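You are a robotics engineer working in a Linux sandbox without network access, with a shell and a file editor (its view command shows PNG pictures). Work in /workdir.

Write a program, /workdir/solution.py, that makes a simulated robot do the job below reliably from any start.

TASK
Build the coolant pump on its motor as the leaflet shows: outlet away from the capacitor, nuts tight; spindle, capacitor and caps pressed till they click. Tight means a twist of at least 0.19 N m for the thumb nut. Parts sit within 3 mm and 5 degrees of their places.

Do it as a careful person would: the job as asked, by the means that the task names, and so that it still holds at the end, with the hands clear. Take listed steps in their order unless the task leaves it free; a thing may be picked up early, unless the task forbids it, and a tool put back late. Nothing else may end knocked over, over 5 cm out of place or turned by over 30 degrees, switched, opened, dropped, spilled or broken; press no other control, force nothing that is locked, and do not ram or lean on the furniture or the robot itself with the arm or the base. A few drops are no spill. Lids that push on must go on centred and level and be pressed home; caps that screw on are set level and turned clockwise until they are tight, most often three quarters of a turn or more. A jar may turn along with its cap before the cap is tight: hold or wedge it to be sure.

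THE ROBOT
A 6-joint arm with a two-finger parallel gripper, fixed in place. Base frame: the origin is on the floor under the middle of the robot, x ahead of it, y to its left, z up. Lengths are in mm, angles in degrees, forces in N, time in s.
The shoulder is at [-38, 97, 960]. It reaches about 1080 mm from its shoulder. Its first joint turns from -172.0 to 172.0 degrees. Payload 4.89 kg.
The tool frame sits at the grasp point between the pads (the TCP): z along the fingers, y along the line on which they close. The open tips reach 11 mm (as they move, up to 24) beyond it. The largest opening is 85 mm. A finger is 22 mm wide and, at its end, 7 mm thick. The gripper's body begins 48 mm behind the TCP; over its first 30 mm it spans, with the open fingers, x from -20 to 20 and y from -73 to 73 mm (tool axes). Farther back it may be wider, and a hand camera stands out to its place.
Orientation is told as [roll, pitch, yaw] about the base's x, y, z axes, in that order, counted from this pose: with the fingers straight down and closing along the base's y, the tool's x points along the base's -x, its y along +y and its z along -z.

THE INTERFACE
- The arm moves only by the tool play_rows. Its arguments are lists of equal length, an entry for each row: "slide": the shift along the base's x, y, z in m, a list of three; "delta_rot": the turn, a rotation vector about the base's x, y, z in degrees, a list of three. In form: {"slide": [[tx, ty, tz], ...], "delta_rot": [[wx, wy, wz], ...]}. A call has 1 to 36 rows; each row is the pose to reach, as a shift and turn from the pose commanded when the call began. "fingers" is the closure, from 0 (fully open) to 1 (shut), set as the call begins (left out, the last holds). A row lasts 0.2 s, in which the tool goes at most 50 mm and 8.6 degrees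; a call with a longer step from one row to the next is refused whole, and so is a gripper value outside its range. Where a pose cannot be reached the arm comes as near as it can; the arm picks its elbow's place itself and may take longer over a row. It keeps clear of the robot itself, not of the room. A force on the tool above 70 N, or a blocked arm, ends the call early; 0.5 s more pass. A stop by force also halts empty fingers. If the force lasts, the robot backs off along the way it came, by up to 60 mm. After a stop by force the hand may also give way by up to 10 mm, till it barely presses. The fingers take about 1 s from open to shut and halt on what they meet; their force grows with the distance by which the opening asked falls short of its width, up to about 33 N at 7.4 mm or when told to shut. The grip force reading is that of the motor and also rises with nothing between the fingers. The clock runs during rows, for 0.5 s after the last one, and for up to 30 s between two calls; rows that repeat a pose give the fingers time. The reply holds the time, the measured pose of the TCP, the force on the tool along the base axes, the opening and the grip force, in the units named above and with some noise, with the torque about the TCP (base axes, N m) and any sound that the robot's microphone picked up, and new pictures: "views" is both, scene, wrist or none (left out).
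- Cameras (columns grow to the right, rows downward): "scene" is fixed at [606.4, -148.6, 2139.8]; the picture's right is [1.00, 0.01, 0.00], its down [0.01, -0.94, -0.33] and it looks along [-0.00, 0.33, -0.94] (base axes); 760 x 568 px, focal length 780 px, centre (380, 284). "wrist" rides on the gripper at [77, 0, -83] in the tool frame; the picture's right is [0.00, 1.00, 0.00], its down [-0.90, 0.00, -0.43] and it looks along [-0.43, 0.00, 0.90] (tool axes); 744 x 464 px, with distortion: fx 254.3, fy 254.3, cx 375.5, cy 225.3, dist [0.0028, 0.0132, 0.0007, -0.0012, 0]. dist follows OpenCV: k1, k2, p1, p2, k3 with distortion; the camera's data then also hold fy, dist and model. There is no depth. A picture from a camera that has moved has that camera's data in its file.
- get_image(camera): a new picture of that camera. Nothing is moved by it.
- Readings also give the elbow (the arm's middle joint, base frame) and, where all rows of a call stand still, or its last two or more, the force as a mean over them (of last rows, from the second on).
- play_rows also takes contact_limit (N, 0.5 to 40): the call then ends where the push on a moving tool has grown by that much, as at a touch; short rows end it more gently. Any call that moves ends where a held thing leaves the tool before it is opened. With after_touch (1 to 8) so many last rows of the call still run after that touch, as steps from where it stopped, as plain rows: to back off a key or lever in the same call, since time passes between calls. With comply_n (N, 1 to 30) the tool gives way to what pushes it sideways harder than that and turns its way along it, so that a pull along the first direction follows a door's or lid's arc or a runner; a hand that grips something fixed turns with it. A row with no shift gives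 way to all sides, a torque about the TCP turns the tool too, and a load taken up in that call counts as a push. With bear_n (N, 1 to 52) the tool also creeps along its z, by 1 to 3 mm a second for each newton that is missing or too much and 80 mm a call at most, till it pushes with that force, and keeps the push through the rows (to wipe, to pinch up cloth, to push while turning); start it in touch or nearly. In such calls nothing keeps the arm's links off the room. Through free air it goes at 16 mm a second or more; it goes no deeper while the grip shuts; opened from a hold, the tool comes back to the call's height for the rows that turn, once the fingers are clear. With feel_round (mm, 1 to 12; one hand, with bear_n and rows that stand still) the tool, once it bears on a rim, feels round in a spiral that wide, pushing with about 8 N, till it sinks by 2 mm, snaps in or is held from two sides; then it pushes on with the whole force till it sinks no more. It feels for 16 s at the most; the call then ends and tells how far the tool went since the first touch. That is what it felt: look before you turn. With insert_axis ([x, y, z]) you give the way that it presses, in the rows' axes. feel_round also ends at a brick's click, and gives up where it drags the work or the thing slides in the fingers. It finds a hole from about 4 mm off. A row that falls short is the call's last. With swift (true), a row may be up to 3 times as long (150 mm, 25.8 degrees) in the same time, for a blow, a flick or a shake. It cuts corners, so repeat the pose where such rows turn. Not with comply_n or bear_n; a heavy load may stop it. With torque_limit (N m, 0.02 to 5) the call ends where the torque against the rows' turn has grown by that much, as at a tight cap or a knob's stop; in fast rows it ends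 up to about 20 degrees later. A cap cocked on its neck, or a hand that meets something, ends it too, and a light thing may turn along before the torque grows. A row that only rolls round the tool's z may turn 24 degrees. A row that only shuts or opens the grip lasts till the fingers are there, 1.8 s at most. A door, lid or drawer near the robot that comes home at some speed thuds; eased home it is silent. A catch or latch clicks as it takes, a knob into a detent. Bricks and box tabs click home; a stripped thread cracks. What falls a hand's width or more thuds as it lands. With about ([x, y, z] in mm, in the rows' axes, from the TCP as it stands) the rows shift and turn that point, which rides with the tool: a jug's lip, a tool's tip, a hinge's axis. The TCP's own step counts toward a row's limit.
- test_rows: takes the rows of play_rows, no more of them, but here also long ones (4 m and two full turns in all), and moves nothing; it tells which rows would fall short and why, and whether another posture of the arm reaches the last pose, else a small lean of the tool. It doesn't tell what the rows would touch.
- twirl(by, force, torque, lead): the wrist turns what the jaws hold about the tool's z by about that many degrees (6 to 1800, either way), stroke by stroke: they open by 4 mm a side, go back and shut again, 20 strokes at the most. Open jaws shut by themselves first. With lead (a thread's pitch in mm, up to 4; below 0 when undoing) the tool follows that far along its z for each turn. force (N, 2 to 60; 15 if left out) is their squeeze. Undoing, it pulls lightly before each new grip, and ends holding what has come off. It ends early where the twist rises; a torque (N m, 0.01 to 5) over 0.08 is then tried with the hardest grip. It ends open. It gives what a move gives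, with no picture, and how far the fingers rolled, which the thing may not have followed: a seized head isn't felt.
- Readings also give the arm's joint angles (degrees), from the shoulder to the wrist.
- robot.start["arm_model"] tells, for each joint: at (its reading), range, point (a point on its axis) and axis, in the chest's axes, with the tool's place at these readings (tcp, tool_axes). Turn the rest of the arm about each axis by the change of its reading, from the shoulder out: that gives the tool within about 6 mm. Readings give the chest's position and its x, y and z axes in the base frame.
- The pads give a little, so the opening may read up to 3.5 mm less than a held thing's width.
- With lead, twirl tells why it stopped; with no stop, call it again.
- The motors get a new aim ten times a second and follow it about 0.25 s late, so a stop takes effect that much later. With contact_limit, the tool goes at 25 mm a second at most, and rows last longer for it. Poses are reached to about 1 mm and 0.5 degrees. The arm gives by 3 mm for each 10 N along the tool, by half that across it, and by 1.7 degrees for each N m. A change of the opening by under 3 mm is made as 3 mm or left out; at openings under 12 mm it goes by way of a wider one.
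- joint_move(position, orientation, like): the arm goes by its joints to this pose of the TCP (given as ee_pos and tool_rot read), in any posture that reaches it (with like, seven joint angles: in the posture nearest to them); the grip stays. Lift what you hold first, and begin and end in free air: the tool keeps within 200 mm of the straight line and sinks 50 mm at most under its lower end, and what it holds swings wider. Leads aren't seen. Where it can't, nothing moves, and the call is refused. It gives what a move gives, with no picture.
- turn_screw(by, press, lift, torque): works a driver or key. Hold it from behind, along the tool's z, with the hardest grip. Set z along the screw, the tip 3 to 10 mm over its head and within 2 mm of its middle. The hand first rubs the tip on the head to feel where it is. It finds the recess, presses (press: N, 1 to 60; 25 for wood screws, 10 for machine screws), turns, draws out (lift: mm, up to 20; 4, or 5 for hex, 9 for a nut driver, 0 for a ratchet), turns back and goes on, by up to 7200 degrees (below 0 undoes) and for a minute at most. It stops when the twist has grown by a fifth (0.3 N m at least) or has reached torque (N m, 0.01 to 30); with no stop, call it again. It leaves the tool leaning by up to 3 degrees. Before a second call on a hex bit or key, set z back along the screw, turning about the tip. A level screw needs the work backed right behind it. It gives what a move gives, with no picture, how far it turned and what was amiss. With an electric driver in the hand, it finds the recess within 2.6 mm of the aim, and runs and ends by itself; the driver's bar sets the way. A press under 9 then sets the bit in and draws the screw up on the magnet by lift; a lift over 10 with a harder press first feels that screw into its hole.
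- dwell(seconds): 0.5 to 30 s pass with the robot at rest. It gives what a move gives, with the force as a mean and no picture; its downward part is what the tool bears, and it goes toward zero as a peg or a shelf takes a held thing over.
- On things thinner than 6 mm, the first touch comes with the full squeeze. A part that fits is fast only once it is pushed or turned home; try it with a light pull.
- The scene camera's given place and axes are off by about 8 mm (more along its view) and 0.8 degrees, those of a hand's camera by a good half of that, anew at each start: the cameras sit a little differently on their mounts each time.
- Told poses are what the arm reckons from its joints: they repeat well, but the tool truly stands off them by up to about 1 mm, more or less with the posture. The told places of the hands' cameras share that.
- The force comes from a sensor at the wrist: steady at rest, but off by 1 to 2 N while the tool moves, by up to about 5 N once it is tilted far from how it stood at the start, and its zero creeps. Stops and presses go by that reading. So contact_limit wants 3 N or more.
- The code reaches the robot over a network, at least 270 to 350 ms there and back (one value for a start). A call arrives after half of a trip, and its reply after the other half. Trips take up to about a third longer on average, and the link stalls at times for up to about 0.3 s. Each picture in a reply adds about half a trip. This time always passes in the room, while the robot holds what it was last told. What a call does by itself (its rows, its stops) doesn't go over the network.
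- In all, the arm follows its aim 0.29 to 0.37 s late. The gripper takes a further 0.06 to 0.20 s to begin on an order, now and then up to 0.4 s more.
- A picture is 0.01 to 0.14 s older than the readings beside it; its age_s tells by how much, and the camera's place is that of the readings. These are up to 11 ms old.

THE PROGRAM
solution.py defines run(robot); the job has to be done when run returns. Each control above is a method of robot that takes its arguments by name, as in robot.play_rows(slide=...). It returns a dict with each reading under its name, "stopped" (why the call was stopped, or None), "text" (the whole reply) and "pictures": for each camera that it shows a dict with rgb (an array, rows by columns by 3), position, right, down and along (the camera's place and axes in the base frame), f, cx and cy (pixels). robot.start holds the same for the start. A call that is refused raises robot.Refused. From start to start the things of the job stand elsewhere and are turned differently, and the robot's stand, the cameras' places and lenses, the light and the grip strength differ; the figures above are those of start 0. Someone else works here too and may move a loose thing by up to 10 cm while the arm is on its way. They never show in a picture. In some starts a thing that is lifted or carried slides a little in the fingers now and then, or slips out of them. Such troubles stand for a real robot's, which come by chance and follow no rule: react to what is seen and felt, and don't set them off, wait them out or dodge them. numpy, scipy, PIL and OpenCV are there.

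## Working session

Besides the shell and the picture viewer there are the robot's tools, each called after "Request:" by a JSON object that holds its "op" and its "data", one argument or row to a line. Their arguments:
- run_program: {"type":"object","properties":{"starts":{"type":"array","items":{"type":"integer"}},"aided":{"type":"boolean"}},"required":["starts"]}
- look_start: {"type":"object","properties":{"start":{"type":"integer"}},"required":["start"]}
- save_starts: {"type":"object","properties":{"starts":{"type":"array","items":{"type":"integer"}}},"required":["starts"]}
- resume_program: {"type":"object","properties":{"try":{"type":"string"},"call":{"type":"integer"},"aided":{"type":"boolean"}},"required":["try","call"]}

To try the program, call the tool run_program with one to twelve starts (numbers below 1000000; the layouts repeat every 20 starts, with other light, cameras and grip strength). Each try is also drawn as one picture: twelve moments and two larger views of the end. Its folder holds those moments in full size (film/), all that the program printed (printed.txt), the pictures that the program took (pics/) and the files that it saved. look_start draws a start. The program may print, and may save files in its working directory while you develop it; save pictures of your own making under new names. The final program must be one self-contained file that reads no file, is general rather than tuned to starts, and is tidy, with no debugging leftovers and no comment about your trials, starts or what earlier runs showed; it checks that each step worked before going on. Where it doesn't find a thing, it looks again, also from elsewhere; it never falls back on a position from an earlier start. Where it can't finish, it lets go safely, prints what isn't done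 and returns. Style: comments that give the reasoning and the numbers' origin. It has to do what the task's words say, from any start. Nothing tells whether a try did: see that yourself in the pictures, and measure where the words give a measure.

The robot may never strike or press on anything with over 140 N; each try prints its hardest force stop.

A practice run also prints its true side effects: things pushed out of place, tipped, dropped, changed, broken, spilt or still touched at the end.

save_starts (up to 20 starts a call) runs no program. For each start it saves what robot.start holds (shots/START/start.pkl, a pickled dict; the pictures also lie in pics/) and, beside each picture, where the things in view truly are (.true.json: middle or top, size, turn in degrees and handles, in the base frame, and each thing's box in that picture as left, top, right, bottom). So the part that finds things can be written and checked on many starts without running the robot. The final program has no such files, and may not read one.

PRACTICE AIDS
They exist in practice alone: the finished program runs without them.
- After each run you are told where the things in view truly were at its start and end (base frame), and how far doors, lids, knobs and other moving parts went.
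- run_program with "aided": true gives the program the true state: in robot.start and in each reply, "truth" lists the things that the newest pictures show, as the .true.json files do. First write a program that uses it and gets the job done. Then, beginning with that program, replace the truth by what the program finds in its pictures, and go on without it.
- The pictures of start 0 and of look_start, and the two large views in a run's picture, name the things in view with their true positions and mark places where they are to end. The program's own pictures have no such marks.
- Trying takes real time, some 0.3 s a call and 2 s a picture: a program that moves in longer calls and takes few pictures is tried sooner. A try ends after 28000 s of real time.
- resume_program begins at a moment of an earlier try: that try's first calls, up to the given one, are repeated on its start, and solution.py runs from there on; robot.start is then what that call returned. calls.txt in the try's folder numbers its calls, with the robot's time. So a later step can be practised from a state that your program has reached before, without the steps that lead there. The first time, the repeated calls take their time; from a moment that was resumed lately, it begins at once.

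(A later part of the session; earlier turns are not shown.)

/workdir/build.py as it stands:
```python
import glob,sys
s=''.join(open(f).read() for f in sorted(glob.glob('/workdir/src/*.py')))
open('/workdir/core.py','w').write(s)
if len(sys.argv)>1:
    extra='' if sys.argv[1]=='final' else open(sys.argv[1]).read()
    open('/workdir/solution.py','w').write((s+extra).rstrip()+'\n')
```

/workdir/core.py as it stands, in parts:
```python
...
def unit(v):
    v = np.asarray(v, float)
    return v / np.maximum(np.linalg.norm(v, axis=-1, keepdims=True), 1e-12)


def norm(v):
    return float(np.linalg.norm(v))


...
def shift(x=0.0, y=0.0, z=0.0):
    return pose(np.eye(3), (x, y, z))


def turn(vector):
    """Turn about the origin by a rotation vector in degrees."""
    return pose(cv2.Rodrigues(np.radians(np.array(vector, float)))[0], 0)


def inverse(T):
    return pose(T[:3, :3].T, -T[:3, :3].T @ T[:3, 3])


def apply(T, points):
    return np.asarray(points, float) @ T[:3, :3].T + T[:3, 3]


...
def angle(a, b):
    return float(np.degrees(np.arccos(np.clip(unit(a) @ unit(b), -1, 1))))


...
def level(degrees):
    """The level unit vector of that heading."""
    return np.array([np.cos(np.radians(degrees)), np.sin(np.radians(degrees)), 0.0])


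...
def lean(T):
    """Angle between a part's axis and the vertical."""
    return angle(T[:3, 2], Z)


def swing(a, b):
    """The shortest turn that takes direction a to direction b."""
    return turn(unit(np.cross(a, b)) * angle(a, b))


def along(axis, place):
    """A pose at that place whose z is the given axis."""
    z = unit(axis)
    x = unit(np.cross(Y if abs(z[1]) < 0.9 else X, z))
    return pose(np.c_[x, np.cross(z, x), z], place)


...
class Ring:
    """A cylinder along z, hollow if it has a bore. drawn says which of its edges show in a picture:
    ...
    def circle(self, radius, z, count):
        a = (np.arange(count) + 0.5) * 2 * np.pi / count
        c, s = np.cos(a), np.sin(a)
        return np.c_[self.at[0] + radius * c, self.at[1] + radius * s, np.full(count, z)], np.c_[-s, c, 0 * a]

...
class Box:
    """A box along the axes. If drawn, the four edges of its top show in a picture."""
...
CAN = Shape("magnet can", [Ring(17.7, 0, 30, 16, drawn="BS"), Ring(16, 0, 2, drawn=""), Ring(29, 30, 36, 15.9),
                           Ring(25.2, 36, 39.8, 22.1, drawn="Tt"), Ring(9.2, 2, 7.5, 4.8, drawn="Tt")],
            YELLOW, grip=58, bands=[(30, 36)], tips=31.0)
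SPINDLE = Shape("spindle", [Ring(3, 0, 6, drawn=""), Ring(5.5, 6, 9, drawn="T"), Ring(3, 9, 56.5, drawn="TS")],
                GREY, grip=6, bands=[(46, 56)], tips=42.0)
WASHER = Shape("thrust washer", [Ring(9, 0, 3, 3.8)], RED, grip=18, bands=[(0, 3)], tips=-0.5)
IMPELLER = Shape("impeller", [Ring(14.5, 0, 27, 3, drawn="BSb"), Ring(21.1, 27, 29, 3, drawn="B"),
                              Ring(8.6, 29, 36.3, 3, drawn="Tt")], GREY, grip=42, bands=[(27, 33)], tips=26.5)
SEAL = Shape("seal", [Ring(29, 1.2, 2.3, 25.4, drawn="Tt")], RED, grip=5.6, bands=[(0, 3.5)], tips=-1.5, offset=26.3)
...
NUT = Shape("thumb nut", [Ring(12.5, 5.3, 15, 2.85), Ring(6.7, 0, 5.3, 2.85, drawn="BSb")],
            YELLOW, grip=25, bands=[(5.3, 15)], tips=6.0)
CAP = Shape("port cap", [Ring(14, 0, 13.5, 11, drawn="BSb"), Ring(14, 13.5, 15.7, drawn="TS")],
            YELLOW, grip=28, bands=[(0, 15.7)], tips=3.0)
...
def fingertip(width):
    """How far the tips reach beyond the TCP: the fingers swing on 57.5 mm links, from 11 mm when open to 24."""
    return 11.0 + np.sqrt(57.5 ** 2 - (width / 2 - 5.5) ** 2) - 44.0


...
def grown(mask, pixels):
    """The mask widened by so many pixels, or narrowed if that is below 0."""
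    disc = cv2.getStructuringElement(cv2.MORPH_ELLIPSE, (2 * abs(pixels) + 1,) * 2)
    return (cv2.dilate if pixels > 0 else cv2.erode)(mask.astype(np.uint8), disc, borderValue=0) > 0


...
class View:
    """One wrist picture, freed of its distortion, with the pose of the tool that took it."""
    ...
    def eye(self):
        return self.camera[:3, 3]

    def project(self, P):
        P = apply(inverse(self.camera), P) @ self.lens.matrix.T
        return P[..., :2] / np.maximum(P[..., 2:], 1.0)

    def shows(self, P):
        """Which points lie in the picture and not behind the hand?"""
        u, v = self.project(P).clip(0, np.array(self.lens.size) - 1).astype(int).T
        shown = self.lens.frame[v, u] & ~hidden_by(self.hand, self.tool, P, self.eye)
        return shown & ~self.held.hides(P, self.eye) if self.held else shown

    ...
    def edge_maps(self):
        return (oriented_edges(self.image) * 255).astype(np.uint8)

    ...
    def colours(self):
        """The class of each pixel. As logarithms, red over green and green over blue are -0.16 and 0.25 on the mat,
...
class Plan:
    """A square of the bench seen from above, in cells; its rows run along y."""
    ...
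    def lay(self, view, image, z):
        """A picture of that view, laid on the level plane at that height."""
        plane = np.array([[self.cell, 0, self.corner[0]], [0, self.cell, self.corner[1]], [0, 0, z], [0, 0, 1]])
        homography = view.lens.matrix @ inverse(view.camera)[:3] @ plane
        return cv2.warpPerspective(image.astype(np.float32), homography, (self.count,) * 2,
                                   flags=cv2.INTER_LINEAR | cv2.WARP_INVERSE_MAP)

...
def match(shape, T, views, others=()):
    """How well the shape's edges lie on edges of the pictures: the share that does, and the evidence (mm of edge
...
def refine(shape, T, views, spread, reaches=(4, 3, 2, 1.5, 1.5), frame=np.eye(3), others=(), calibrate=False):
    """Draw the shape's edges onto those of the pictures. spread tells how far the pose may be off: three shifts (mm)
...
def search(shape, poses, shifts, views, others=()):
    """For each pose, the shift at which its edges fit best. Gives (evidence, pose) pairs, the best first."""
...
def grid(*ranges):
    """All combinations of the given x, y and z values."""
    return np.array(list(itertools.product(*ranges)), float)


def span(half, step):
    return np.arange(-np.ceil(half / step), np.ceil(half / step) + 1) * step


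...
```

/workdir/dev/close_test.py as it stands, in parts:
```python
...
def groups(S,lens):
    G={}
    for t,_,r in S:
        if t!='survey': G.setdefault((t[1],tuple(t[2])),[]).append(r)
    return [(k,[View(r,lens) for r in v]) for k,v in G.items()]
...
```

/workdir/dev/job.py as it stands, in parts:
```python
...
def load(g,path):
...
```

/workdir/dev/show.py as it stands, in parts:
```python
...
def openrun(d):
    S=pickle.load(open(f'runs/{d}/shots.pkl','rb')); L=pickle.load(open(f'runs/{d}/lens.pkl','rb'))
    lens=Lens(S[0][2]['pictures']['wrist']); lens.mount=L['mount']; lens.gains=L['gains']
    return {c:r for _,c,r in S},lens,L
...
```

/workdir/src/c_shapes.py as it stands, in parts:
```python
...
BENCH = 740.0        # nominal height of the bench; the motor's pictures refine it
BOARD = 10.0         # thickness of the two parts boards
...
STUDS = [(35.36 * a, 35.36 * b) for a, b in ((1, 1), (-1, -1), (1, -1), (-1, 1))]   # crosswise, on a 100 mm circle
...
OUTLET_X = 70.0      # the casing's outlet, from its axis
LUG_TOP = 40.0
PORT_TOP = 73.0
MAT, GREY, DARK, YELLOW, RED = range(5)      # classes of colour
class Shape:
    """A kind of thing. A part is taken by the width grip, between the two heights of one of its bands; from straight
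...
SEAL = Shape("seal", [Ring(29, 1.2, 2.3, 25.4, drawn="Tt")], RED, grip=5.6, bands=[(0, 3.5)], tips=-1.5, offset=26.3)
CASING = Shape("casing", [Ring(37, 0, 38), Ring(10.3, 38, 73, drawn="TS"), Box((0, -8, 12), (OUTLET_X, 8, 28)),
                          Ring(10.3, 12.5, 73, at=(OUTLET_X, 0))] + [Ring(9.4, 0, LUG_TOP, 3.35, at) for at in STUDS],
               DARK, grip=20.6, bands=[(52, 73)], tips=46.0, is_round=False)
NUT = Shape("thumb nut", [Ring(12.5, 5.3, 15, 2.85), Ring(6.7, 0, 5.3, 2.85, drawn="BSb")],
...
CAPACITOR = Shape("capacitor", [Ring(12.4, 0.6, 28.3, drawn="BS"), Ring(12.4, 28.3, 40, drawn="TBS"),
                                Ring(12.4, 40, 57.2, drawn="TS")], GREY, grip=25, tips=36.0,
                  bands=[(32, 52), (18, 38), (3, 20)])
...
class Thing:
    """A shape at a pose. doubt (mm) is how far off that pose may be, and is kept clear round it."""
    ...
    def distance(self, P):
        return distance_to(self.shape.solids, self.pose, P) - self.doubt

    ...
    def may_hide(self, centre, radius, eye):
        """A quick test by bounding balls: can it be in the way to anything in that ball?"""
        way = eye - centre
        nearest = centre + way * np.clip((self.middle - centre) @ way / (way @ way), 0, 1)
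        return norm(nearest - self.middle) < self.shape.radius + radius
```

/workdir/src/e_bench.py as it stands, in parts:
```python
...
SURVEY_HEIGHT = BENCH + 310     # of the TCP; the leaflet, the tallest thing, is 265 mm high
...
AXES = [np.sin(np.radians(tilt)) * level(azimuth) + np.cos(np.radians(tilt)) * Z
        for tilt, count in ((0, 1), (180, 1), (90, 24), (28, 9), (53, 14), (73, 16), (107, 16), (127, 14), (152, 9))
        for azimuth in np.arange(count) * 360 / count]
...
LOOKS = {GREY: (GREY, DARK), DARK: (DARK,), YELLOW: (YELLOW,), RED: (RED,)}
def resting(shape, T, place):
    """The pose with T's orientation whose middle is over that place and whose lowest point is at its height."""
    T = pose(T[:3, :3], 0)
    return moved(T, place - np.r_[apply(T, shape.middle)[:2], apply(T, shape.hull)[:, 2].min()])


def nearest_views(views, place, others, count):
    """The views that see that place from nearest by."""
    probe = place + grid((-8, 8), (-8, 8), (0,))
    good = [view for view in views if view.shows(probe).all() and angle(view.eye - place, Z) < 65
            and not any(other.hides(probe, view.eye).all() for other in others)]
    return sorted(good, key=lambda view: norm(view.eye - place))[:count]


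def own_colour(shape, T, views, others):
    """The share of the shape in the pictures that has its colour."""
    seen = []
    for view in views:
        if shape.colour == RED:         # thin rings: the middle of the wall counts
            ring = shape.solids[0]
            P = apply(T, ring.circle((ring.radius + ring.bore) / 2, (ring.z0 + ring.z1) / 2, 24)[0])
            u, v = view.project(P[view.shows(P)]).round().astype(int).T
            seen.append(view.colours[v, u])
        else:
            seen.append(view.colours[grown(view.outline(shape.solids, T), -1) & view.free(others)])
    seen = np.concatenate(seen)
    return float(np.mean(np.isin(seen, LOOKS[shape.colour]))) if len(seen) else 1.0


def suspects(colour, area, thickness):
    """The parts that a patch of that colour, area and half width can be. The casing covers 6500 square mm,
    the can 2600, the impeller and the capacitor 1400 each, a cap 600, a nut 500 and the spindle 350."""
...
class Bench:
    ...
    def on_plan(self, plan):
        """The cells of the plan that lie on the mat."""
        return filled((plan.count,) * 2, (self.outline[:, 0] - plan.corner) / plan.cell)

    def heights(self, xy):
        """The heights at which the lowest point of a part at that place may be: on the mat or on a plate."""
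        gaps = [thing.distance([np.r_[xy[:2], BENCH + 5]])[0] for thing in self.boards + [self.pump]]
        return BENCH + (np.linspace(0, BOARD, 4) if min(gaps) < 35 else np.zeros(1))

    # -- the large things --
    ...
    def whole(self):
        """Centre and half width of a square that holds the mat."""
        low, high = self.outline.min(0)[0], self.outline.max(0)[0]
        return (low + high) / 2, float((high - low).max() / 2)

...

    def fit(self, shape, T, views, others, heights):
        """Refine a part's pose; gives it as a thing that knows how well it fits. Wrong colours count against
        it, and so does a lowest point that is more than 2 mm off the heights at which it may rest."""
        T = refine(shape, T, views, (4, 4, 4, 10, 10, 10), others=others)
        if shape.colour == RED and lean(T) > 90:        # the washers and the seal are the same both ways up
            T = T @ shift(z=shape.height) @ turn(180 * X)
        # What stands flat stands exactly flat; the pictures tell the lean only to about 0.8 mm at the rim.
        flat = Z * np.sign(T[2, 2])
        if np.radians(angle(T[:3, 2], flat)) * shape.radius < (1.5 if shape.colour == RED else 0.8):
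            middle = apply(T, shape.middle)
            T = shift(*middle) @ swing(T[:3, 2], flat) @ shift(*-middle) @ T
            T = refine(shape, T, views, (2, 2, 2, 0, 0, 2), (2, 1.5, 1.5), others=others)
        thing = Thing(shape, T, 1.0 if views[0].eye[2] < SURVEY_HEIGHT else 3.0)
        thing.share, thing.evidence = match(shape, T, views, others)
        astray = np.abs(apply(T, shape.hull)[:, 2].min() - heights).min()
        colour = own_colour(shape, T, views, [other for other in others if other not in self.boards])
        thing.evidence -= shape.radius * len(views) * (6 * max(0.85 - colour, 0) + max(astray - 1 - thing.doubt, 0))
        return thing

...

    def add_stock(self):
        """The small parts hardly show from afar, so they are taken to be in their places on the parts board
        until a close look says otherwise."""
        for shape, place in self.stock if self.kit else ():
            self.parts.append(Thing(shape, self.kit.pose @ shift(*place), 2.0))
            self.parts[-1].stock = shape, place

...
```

View /workdir/v/a.png

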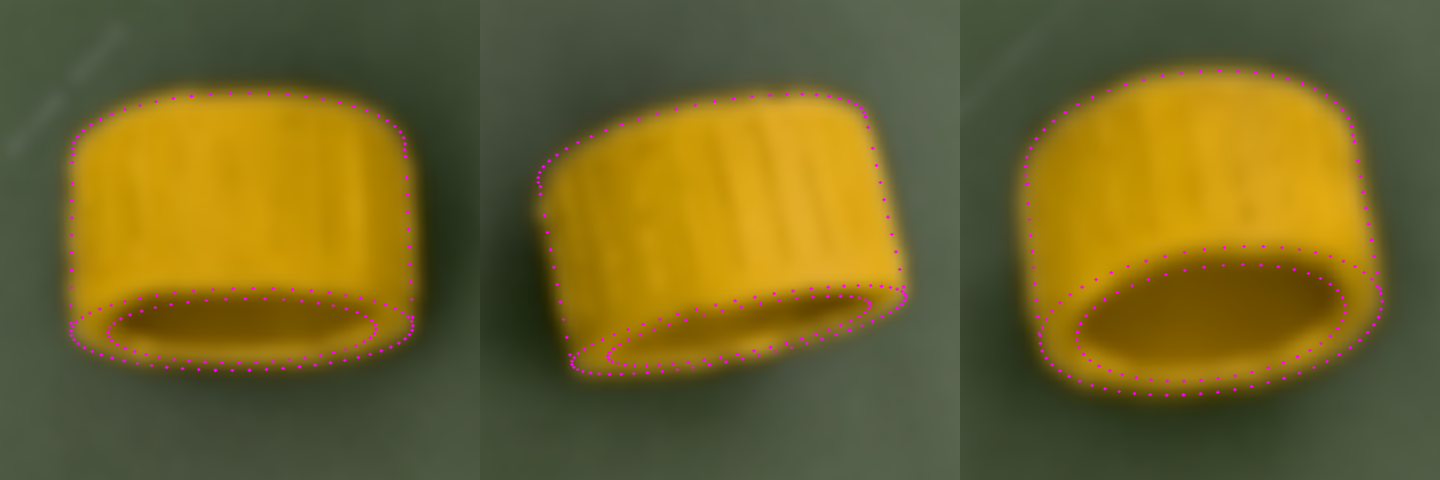

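```bash
cd /workdir
python3 - <<'E'
import re
p='src/e_bench.py'; s=open(p).read()
s=s.replace('''def own_colour(shape, T, views, others):
    """The share of the shape in the pictures that has its colour."""
    seen = []
    for view in views:
        if shape.colour == RED:         # thin rings: the middle of the wall counts
            ring = shape.solids[0]
            P = apply(T, ring.circle((ring.radius + ring.bore) / 2, (ring.z0 + ring.z1) / 2, 24)[0])
            u, v = view.project(P[view.shows(P)]).round().astype(int).T
            seen.append(view.colours[v, u])
        else:
            seen.append(view.colours[grown(view.outline(shape.solids, T), -1) & view.free(others)])
    seen = np.concatenate(seen)
    return float(np.mean(np.isin(seen, LOOKS[shape.colour]))) if len(seen) else 1.0
''','''def own_colour(shape, T, views, others):
    """The share of the shape in the pictures that has its colour. The casing's outlet, which alone tells how it is
    turned, has to have that colour by itself too."""
    shares = [1.0]
    for solids in [shape.solids] + [OUTLET] * (shape is CASING):
        seen = []
        for view in views:
            if shape.colour == RED:         # thin rings: the middle of the wall counts
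                ring = solids[0]
                P = apply(T, ring.circle((ring.radius + ring.bore) / 2, (ring.z0 + ring.z1) / 2, 24)[0])
                u, v = view.project(P[view.shows(P)]).round().astype(int).T
                seen.extend(view.colours[v, u])
            else:
                seen.extend(view.colours[grown(view.outline(solids, T), -1) & view.free(others)])
        shares += [float(np.mean(np.isin(seen, LOOKS[shape.colour])))] if seen else []
    return min(shares)
''')
s=s.replace('''    def heights(self, xy):
        """The heights at which the lowest point of a part at that place may be: on the mat or on a plate."""
        gaps = [thing.distance([np.r_[xy[:2], BENCH + 5]])[0] for thing in self.boards + [self.pump]]
        return BENCH + (np.linspace(0, BOARD, 4) if min(gaps) < 35 else np.zeros(1))
''','''    def heights(self, xy, radius):
        """The heights at which the lowest point of a part at that place may be: on the mat or on a plate."""
        gaps = [thing.distance([np.r_[xy[:2], BENCH + 5]])[0] for thing in self.boards + [self.pump]]
        return BENCH + (np.linspace(0, BOARD, 4) if min(gaps) < radius else np.zeros(1))
''')
a=s.index('    def fit(self, shape'); b=s.index('    def add_stock')
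s=s[:a]+'''    def fit(self, shape, T, views, others):
        """Refine a part's pose; gives it as a thing that knows how well it fits. Wrong colours count against
        it, and so does a lowest point that is more than 2 mm off the heights at which it may rest."""
        T = refine(shape, T, views, (4, 4, 4, 10, 10, 10), others=others)
        if shape.colour == RED and lean(T) > 90:        # the washers and the seal are the same both ways up
            T = T @ shift(z=shape.height) @ turn(180 * X)
        middle, flat = apply(T, shape.middle), Z * np.sign(T[2, 2])
        heights = self.heights(middle, shape.radius)
        # The pictures tell a lean only to about 1 mm at the rim, and with no plate to lean on a part stands flat.
        if angle(T[:3, 2], flat) < (15 if len(heights) == 1 else np.degrees((1 + (shape.colour == RED) / 2) / shape.radius)):
            T = shift(*middle) @ swing(T[:3, 2], flat) @ shift(*-middle) @ T
            T = refine(shape, T, views, (2, 2, 2, 0, 0, 2), (2, 1.5, 1.5), others=others)
        thing = Thing(shape, T, 1.0 if views[0].eye[2] < SURVEY_HEIGHT else 3.0)
        thing.share, thing.evidence = match(shape, T, views, others)
        astray = np.abs(apply(T, shape.hull)[:, 2].min() - heights).min()
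        due = 0.6 if shape is CAPACITOR else 0.85       # its bright sides mirror the mat
        wrong = due - own_colour(shape, T, views, [other for other in others if other not in self.boards])
        thing.evidence -= shape.radius * len(views) * (6 * max(wrong, 0) + max(astray - 1 - thing.doubt, 0))
        return thing

    def identify(self, shapes, xy, views, others, half=14):
        """Which of the shapes lies at that place, and how? None if none of them fits."""
        place = np.r_[xy[:2], BENCH]
        views = nearest_views(views, place + 18 * Z, others, 3)
        if not views or not shapes:
            return None
        others = [other for other in others if any(other.may_hide(place, 90, view.eye) for view in views)]
        step = (views[0].eye[2] - BENCH) / 170          # about a pixel and a half
        narrow, found = grid(span(3 * step, step), span(3 * step, step), (-2, 0, 2)), []
        for shape in shapes:
            wide = grid(span(half, step), span(half, step), self.heights(xy, shape.radius + half) - BENCH)
            turns = [along(axis, 0) for axis in AXES] if shape.is_round else [turn(a * Z) for a in range(0, 360, 6)]
            poses = [T for _, T in search(shape, [resting(shape, T, place) for T in turns], wide, views[:2], others)]
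            if not shape.is_round:
                # The casing's four lugs look alike, and it leans by up to 10 degrees on the edge of a board.
                leans = [0 * Z] + [9 * level(a) for a in range(0, 360, 45)]
                poses = [T @ shift(z=35) @ turn(quarter * Z) @ turn(w) @ shift(z=-35)
                         for T in poses[:2] for quarter in (0, 90, 180, 270) for w in leans]
            best = search(shape, poses[:12 if shape.is_round else None], narrow, views, others)
            fits = [self.fit(shape, T, views, others) for _, T in best[:5]]
            # The best fit is refined further, together with the poses that look most like it.
            alike = ([np.eye(4), shift(z=shape.height) @ turn(180 * X)] if shape.is_round
                     else [turn(quarter * Z) for quarter in (0, 90, 180, 270)])
            for _ in range(2):
                T = max(fits, key=lambda thing: thing.evidence).pose
                fits += [self.fit(shape, T @ change, views, others) for change in alike]
            found += fits
        thing = max(found, key=lambda thing: thing.evidence)
        return thing if thing.evidence > 0 else None

'''+s[b:]
s=s.rstrip()+'''

    def comb(self, shape, views):
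        """Colour misses a grey part on a grey board, and one that mirrors the mat. So this tries one shape wherever
        the pictures show edges that the large things do not account for, and adds its three best fits."""
        plan, tall = Plan(*self.whole(), 5.0), [self.pump, self.leaflet]
        heights = BENCH + np.array((10, 30, 55))
        busy, total = np.zeros((2, len(heights), plan.count, plan.count))
        for view in views:
            free = view.free(tall)
            edges = (view.edge_maps.max(0) > 130) & free
            for outline in (view.outline([solid], board.pose) for board in self.boards for solid in board.shape.solids):
                edges &= ~grown(outline, 2) | grown(outline, -3)
            for k, z in enumerate(heights):
                weight = plan.weight(view, free, z)
                busy[k] += weight * plan.lay(view, cv2.GaussianBlur(edges * 1.0, (0, 0), 3), z)
                total[k] += weight
        busy = ndimage.gaussian_filter(busy / (total + 0.1), (0, 1.2, 1.2)).max(0) * grown(self.on_plan(plan), -2)
        fits = []
        for _ in range(30):
            xy = plan.xy[np.unravel_index(busy.argmax(), busy.shape)]
            busy[np.linalg.norm(plan.xy - xy, axis=2) < 28] = 0
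            fits += filter(None, [self.identify([shape], xy, views, self.large, 18)])
        new = []
        for thing in sorted(fits, key=lambda thing: -thing.evidence):
            near = [part for part in self.parts + new if norm(part.middle - thing.middle) < shape.radius]
            if all(part.shape is not shape and part.evidence < 1.5 * thing.evidence for part in near):
                new.append(thing)
        self.parts += new[:3]


'''
open(p,'w').write(s)
p='src/c_shapes.py'; s=open(p).read()
s=s.replace('''CASING = Shape("casing", [Ring(37, 0, 38), Ring(10.3, 38, 73, drawn="TS"), Box((0, -8, 12), (OUTLET_X, 8, 28)),
                          Ring(10.3, 12.5, 73, at=(OUTLET_X, 0))] + [Ring(9.4, 0, LUG_TOP, 3.35, at) for at in STUDS],
               DARK, grip=20.6, bands=[(52, 73)], tips=46.0, is_round=False)''','''OUTLET = [Box((36, -8, 12), (OUTLET_X, 8, 28)), Ring(10.3, 12.5, PORT_TOP, at=(OUTLET_X, 0))]
CASING = Shape("casing", [Ring(37, 0, 38), Ring(10.3, 38, PORT_TOP, drawn="TS")] + OUTLET
               + [Ring(9.4, 0, LUG_TOP, 3.35, at) for at in STUDS],
               DARK, grip=20.6, bands=[(52, 73)], tips=46.0, is_round=False)''')
open(p,'w').write(s)
E
python3 build.py; cat dev/close_test.py; cat dev/survey_test.py
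```

```text
from dev.survey_test import *
import multiprocessing as mp
def groups(S,lens):
    G={}
    for t,_,r in S:
        if t!='survey': G.setdefault((t[1],tuple(t[2])),[]).append(r)
    return [(k,[View(r,lens) for r in v]) for k,v in G.items()]
def f(n):
    cv2.setNumThreads(1)
    S,lens,V,b,th=load(n); out=[]; ims=[]
    for (name,c),W in groups(S,lens):
        sh=NAMES[[k for k,v in NAMES.items() if v.name==name][0]]; t=[t for t in th if tuple(t['centre'])==c][0]; t0=time.time()
        xy=np.array(c[:2])+(2,-2)-(17.5*level(t['yaw'])[:2] if sh is CASING else 0)
        if sh in (WASHER,SEAL,SPINDLE):
            b.add_stock(); p=min(b.parts,key=lambda p:norm(p.middle-c)); p0=p.middle; ok=b.confirm_stock(p,W); out.append(f'{name:13} {n:2} tilt   0 lean   0.0 STOCK {ok} moved {p.middle-p0} col {own_colour(sh,p.pose,W,()):.2f}'); b.parts=[]
        else: p=b.identify([NUT,CAP] if sh in (NUT,CAP) else [sh],xy,W,b.others(),half=8)
        if p is None: out.append(f'{n} {name} {c} tilt {t["tilt"]} NONE'); ims.append(crop(W[-1],c,sh.radius*1.3,160,label=f'{n} none')); continue
        cl=np.concatenate([v.colours[grown(v.outline(sh.solids,p.pose),-1)&v.free([b.pump])] for v in W])
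        out.append(f"{name:13} {n:2} tilt {t['tilt']:3} lean {lean(p.pose):5.1f} {'' if p.shape is sh else 'WRONG '+p.shape.name} d={mid(p)-c} low {apply(p.pose,sh.hull)[:,2].min():.1f} sh {p.share:.2f} ev {p.evidence:.0f} col {(np.bincount(cl,minlength=5)*100//len(cl))} {time.time()-t0:.1f}s")
        ims.append(crop(W[0],p.middle,sh.radius*1.3,160,[(p.shape.solids,p.pose)],label=f'{n} {t["tilt"]}'))
    return out,ims
if __name__=='__main__':
    O=[];I=[]
    with mp.Pool(2) as P:
        for o,i in P.imap(f,[int(a) for a in sys.argv[1:]] or ALL): O+=o; I+=i
    k=sorted(range(len(O)),key=lambda i:O[i]); open('v/close.txt','w').write('\n'.join(O[i] for i in k));
    print('\n'.join(O[i] for i in k if 'NONE' in O[i] or 'WRONG' in O[i] or O[i].startswith(('casing','seal','spindle','thrust')) or abs(float(O[i][21:25])-float(O[i][31:37]))>1.9))
from dev.tools import *
import glob,json,time
np.set_printoptions(precision=1,suppress=True,linewidth=160)
NAMES={'magnet can':CAN,'ceramic spindle':SPINDLE,'thrust washer':WASHER,'magnet impeller':IMPELLER,'casing seal':SEAL,'pump casing':CASING,'thumb nut':NUT,'port cap':CAP,'motor capacitor':CAPACITOR}
def mid(p): return apply(p.pose,p.shape.middle+((17.5,0,0) if p.shape is CASING else 0))
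def compare(parts,th):
    out=[]; used=set()
    for t in th:
        sh=NAMES.get(t['name'])
        if sh is None: continue
        p=min(parts,key=lambda p:norm(mid(p)[:2]-t['centre'][:2])); d=norm(mid(p)-t['centre'])
        if d>20: out.append(f"MISSING {t['name']} {t['centre']} {t['tilt']}"); continue
        used.add(id(p))
        if p.shape is not sh or d>3 or abs(lean(p.pose)-t['tilt'])>8: out.append(f"{t['name']} {t['centre']} tilt {t['tilt']} -> {p.shape.name} d={d:.1f} lean {lean(p.pose):.0f} share {p.share:.2f} ev {p.evidence:.0f}")
    out+=[f"extra {p.shape.name} {p.middle} r={p.shape.radius:.0f} {p.share:.2f} {p.evidence:.0f}" for p in parts if id(p) not in used]
    return out
def topdown(V,b,label=''):
    plan=Plan((500,450),650,2.6)
    W=[plan.weight(v,v.free(),745)**4 for v in V]; im=(sum(plan.lay(v,v.image,745)*w[...,None] for v,w in zip(V,W))/(sum(W)+1e-12)[...,None])[:,:,::-1].clip(0,255).astype('u1').copy()
    px=lambda P:((P[:,:2]-plan.corner)/plan.cell).round().astype('i4')
    cv2.polylines(im,[px(b.outline[:,0])],True,(255,255,0),1)
    for t in b.others():
        for s in t.shape.solids[:3]: cv2.polylines(im,[cv2.convexHull(px(apply(t.pose,s.corners())))],True,(255,0,255) if t.shape.name!='something' else (0,0,255),1)
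    im=im[::-1].copy(); cv2.putText(im,str(label),(3,14),0,.5,(0,0,255),1); return im
def load(n):
    f=[f for f in glob.glob(f'runs/02[012]_start{n}')][0]
    S=pickle.load(open(f+'/shots.pkl','rb')); L=pickle.load(open(f+'/lens.pkl','rb'))
    lens=Lens(S[0][2]['pictures']['wrist']); lens.mount=L['mount']; lens.gains=L['gains']
    V=[View(r,lens) for t,_,r in S if t=='survey' and r['ee_pos'][2]>1040]
    b=Bench(); b.pump=Thing(MOTOR,L['pump'],1); 
    try: b.outline,bs,lf=pickle.load(open(f+'/large.pkl','rb')); b.boards=[Thing({KIT_BOARD.name:KIT_BOARD,BARE_BOARD.name:BARE_BOARD}[k],T,1.) for k,T in bs]; b.kit=b.boards[0]; b.leaflet=Thing(LEAFLET,lf,4.)
    except FileNotFoundError:
        b.find_mat(V); b.find_boards(V); b.find_leaflet(V,np.array([60,0])); pickle.dump((b.outline,[(x.shape.name,x.pose) for x in b.boards],b.leaflet.pose),open(f+'/large.pkl','wb'))
    th=json.load(open(f'shots/{n}/pics/000_scene.true.json'))['things']
    for _,_,r in S:
        for t in r['truth']:
            if not any(u['name']==t['name'] and norm(np.array(u['centre'])-t['centre'])<5 for u in th): th.append(t)
    return S,lens,V,b,th
ALL=[n for n in range(20) if n!=12]
def one(n):
    cv2.setNumThreads(1)
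    S,lens,V,b,th=load(n); t=time.time(); b.wanted=[CAN,SPINDLE,WASHER,IMPELLER,WASHER,SEAL,CASING]+[NUT]*4+[CAP]*2+[CAPACITOR]
    b.add_stock(); b.find_parts(V,*b.whole())
    return f"{n} {time.time()-t:.0f}s\n"+'\n'.join('    '+x for x in compare(b.parts,th)),topdown(V,b,n)
if __name__=='__main__':
    import multiprocessing as mp
    ims=[]
    with mp.Pool(2) as P:
        for s,im in P.imap(one,[int(a) for a in sys.argv[1:]] or ALL): print(s,flush=True); ims.append(im)
    sheet(ims[:12],cols=min(4,len(ims)))
    if ims[12:]: sheet(ims[12:],'/workdir/v/b.png',cols=4)
```

```bash
cd /workdir && time python3 -m dev.close_test | grep -v "STOCK True\|^spindle\|^thrust\|^seal" | cut -c1-150; cat > dev/comb_test.py <<'E'
from dev.survey_test import *
import multiprocessing as mp
def f(n):
    cv2.setNumThreads(1)
    S,lens,V,b,th=load(n); out=[]
    for sh in (IMPELLER,CAPACITOR):
        b.parts=[]; t0=time.time(); b.comb(sh,V)
        c=[t['centre'] for t in th if NAMES.get(t['name']) is sh]
        out.append(f"{n} {sh.name} {time.time()-t0:.0f}s "+' '.join(f"({min(norm(mid(p)-k) for k in c):.0f}:{p.evidence:.0f})" for p in b.parts))
    return ' | '.join(out)
if __name__=='__main__':
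    with mp.Pool(2) as P:
        for o in P.imap(f,[int(a) for a in sys.argv[1:]] or ALL): print(o,flush=True)
E
time python3 -m dev.comb_test
```

```text
capacitor     10 tilt  90 lean  87.9  d=[ 0.5  0.4 -0.3] low 739.4 sh 0.52 ev 108 col [14 72 12  0  0] 0.8s
casing         1 tilt  10 lean   9.5  d=[ 0.  -0.6 -0.1] low 740.4 sh 0.62 ev 985 col [ 1  2 96  0  0] 3.0s
casing         4 tilt   9 lean   9.3  d=[ 0.1 -0.4 -0.1] low 740.0 sh 0.67 ev 1290 col [ 0  0 98  0  0] 2.8s
casing         5 tilt   0 lean   0.0  d=[ 0.3  0.1 -1. ] low 749.5 sh 0.65 ev 1018 col [ 0  1 97  0  0] 3.0s
casing         8 tilt   8 lean   8.0  d=[-0.6  0.7 -0.5] low 739.7 sh 0.64 ev 1123 col [ 0  1 97  0  0] 2.3s
casing        10 tilt   0 lean   0.0  d=[ 0.   0.1 -0.4] low 750.1 sh 0.62 ev 885 col [ 0 21 77  0  0] 3.4s
casing        13 tilt   9 lean   8.6  d=[-0.3 -0.1 -0.4] low 740.5 sh 0.70 ev 1410 col [ 1  3 95  0  0] 2.5s
casing        14 tilt   0 lean   0.0  d=[-0.3 -0.4 -0.3] low 750.2 sh 0.67 ev 1226 col [ 0  1 98  0  0] 2.5s
impeller       8 tilt  76 lean  72.3  d=[-0.4 -0.3  0.5] low 739.3 sh 0.58 ev 114 col [ 0 98  0  0  0] 1.3s
0 impeller 24s (1:173) (401:96) (435:78) | 0 capacitor 24s (1:129) (471:108) (472:100)
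1 impeller 21s (2:194) (868:41) (814:38) | 1 capacitor 21s (330:63) (1:49) (673:47)
2 impeller 20s (1:170) (406:84) (371:56) | 2 capacitor 21s (463:77) (451:59) (2:59)
3 impeller 23s (0:186) (515:86) (452:84) | 3 capacitor 24s (405:93) (0:83) (400:65)
4 impeller 25s (1:235) (162:20) (146:7) | 4 capacitor 24s (1:108) (289:95) (250:87)
5 impeller 22s (2:179) (231:77) (258:68) | 5 capacitor 22s (3:139) (402:71) (352:49)
6 impeller 26s (1:247) (600:196) (624:134) | 6 capacitor 26s (1:230) (388:184) (357:146)
7 impeller 25s (3:241) (501:121) (547:109) | 7 capacitor 24s (378:142) (3:116) (468:80)
8 impeller 25s (2:198) (440:115) (433:114) | 8 capacitor 25s (1:173) (375:103) (339:78)
9 impeller 27s (1:151) (380:96) (372:84) | 9 capacitor 27s (1:127) (242:113) (215:84)
10 impeller 26s (1:169) (685:72) (649:61) | 10 capacitor 26s (167:68) (2:52) (162:39)
11 impeller 26s (1:216) (187:133) (170:47) | 11 capacitor 26s (396:125) (418:115) (663:50)
13 impeller 23s (1:228) (488:125) (830:69) | 13 capacitor 23s (266:180) (296:139) (169:89)
14 impeller 22s (1:252) (775:48) (807:47) | 14 capacitor 22s (2:225) (407:171) (404:168)
15 impeller 24s (1:233) (293:152) (302:131) | 15 capacitor 23s (366:166) (359:140) (106:73)
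16 impeller 24s (1:218) (487:118) (466:54) | 16 capacitor 24s (2:141) (550:129) (591:104)
17 impeller 25s (2:166) (436:28) (615:16) | 17 capacitor 25s (2:173) (420:93) (383:75)
18 impeller 30s (2:116) (216:110) (230:71) | 18 capacitor 30s (2:138) (451:117) (424:82)
19 impeller 25s (2:171) (560:21) (495:19) | 19 capacitor 25s (320:121) (2:92) (307:65)
real	1m13.455s
user	2m21.634s
sys	0m2.697s

real	7m56.416s
user	15m15.746s
sys	0m1.753s
```

```bash
cd /workdir && python3 - <<'E'
import re,collections
D=collections.defaultdict(list)
for l in open('v/close.txt'):
    m=re.search(r'sh ([\d.]+) ev (-?\d+)',l)
    if m: D[l[:13].strip()].append((float(m[1]),int(m[2])))
for k,v in D.items(): print(k,len(v),'share',sorted(a for a,_ in v)[:4],'ev',sorted(b for _,b in v)[:4])
E
cat > t0.py <<'E'
from dev.close_test import *
def g(n):
    cv2.setNumThreads(1)
    S,lens,V,b,th=load(n); out=[]
    for (name,c),W in groups(S,lens)[:4]:
        for sh in (CAPACITOR,IMPELLER,SPINDLE):
            if name==sh.name: continue
            for d in ((0,0),(45,0)):
                p=b.identify([sh],np.array(c[:2])+d,W,b.large)
                if p and min(norm(mid(p)-t['centre']) for t in th if NAMES.get(t['name']) is sh)>10: out.append(f'{sh.name[:4]}@{name[:5]}{d[0]}:{p.share:.2f}/{p.evidence:.0f}')
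    return n,out
with mp.Pool(2) as P:
    for o in P.imap(g,[1,3,6,9,11,13,15,18]): print(o)
E
time python3 t0.py
```

```text
capacitor 19 share [0.52, 0.56, 0.57, 0.61] ev [108, 147, 149, 183]
casing 7 share [0.62, 0.62, 0.64, 0.65] ev [885, 985, 1018, 1123]
impeller 7 share [0.58, 0.74, 0.75, 0.75] ev [114, 154, 156, 159]
magnet can 8 share [0.52, 0.53, 0.57, 0.58] ev [246, 280, 344, 362]
port cap 16 share [0.7, 0.73, 0.74, 0.74] ev [124, 139, 140, 155]
seal 7 share [0.69, 0.69, 0.7, 0.75] ev [289, 296, 301, 350]
spindle 8 share [0.41, 0.51, 0.54, 0.57] ev [3, 50, 60, 73]
thrust washer 13 share [0.68, 0.7, 0.71, 0.72] ev [95, 102, 105, 108]
thumb nut 17 share [0.54, 0.59, 0.61, 0.62] ev [76, 99, 120, 123]
(1, [])
(3, ['spin@impel0:0.41/4'])
(6, [])
(9, [])
(11, [])
(13, [])
(15, [])
(18, [])
real	2m15.578s
user	4m4.006s
sys	0m1.238s
```

```bash
cd /workdir && cat > dev/hold_test.py <<'E'
from dev.show import *
import multiprocessing as mp, time, collections
SH={s.name:s for s in (CAN,SPINDLE,WASHER,IMPELLER,SEAL,CASING,NUT,CAP,CAPACITOR)}
def holds(d,every=1):
    R,lens,L=openrun(d)
    for c,name,b,a in L['holds'][::every]:
        if c in R and not (d=='026_start1' and (name=='casing' or c>290)): yield c,SH[name],b,a,View(R[c],lens)
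def slide_fit(shape,grasp,view,down):
    axes=view.tool[:3,:3]
    def fitted(T,spread):
        T=refine(shape,T,[view],spread,(3,2,1.5,1.5),axes); return match(shape,T,[view])[0],T
    base=fitted(view.tool@grasp,(0.6,0.2,0.3,0,0.5,1))
    pad=shift(z=fingertip(shape.grip)-4)
    poses=[view.tool@pad@turn(a*Y)@inverse(pad)@grasp for a in span(24,4)]
    sh=np.array([axes@(k*down+j*np.cross(Y,down)) for k in np.arange(-1,14,.6) for j in (-1,0,1)])
    alts=[fitted(T,(0.6,0.2,0.6,0,2,1)) for _,T in search(shape,poses,sh,[view])[:4]]
    return base,max(alts,key=lambda a:a[0])
def f(d):
    cv2.setNumThreads(1); out=[]; rng=np.random.default_rng(0)
    for c,shape,b,a,v in holds(d):
        down=unit((v.tool[:3,:3].T@-Z)*(1,0,1)); true=apply(v.tool@a,shape.middle)
        (s0,T0),(s1,T1)=slide_fit(shape,b,v,down)
        k=rng.uniform(2,8); w=rng.choice([0,0,8,-8]); pad=shift(z=fingertip(shape.grip)-4)
        g=pad@turn(-w*Y)@inverse(pad)@shift(*(-k*down))@b
        (s2,T2),(s3,T3)=slide_fit(shape,g,v,down)
        e=lambda T:(norm(apply(T,shape.middle)-true),angle(T[:3,2],(v.tool@a)[:3,2]))
        out.append((shape.name,s0,s1-s0,*e(T1),k,w,s3-s2,*e(T3),*e(T2)))
    return out
if __name__=='__main__':
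    with mp.Pool(2) as P: O=sum(P.map(f,['026_start%d'%s for s in (0,1,4,7,8,9,14)]),[])
    pickle.dump(O,open('v/holds.pkl','wb'))
    for n in SH:
        A=np.array([o[1:] for o in O if o[0]==n]); q=lambda x,p=(50,90,100):np.percentile(x,p).round(2)
        print(f'{n:13}',len(A),'share',q(A[:,0],(0,50)),'false gain',q(A[:,1]),'| true gain',q(A[:,6],(0,10,50)),'err',q(A[:,7]),'ang',q(A[:,8]))
E
time python3 -m dev.hold_test
```

```text
magnet can    23 share [0.46 0.52] false gain [0.   0.01 0.03] | true gain [0.05 0.08 0.19] err [0.72 3.   3.67] ang [0.4  3.9  4.41]
spindle       21 share [0.29 0.41] false gain [0.01 0.19 0.28] | true gain [0.02 0.04 0.14] err [ 3.81  8.13 11.68] ang [ 5.85 15.71 25.92]
thrust washer 39 share [0.5  0.58] false gain [0.03 0.04 0.07] | true gain [0.05 0.12 0.35] err [1.67 2.64 6.92] ang [ 1.57  3.5  32.36]
impeller      17 share [0.41 0.52] false gain [0.   0.02 0.09] | true gain [0.04 0.13 0.25] err [0.79 1.49 3.33] ang [0.41 2.29 4.58]
seal          15 share [0.73 0.77] false gain [-0.02 -0.    0.  ] | true gain [0.15 0.27 0.37] err [0.73 2.79 3.7 ] ang [0.92 7.79 9.92]
casing        14 share [0.58 0.65] false gain [0.   0.01 0.01] | true gain [0.03 0.05 0.16] err [2.63 4.79 9.06] ang [1.23 5.95 7.42]
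thumb nut     54 share [0.41 0.62] false gain [0.01 0.05 0.31] | true gain [0.13 0.19 0.39] err [0.88 1.54 3.1 ] ang [0.7  2.23 5.97]
port cap      20 share [0.4  0.56] false gain [0.02 0.07 0.11] | true gain [0.1  0.15 0.31] err [1.81 5.69 7.14] ang [ 5.51 29.35 31.87]
capacitor     14 share [0.5  0.62] false gain [0.01 0.02 0.03] | true gain [0.15 0.17 0.36] err [0.35 0.83 4.53] ang [0.94 1.27 2.09]
real	0m20.376s
user	0m33.550s
sys	0m3.146s
```

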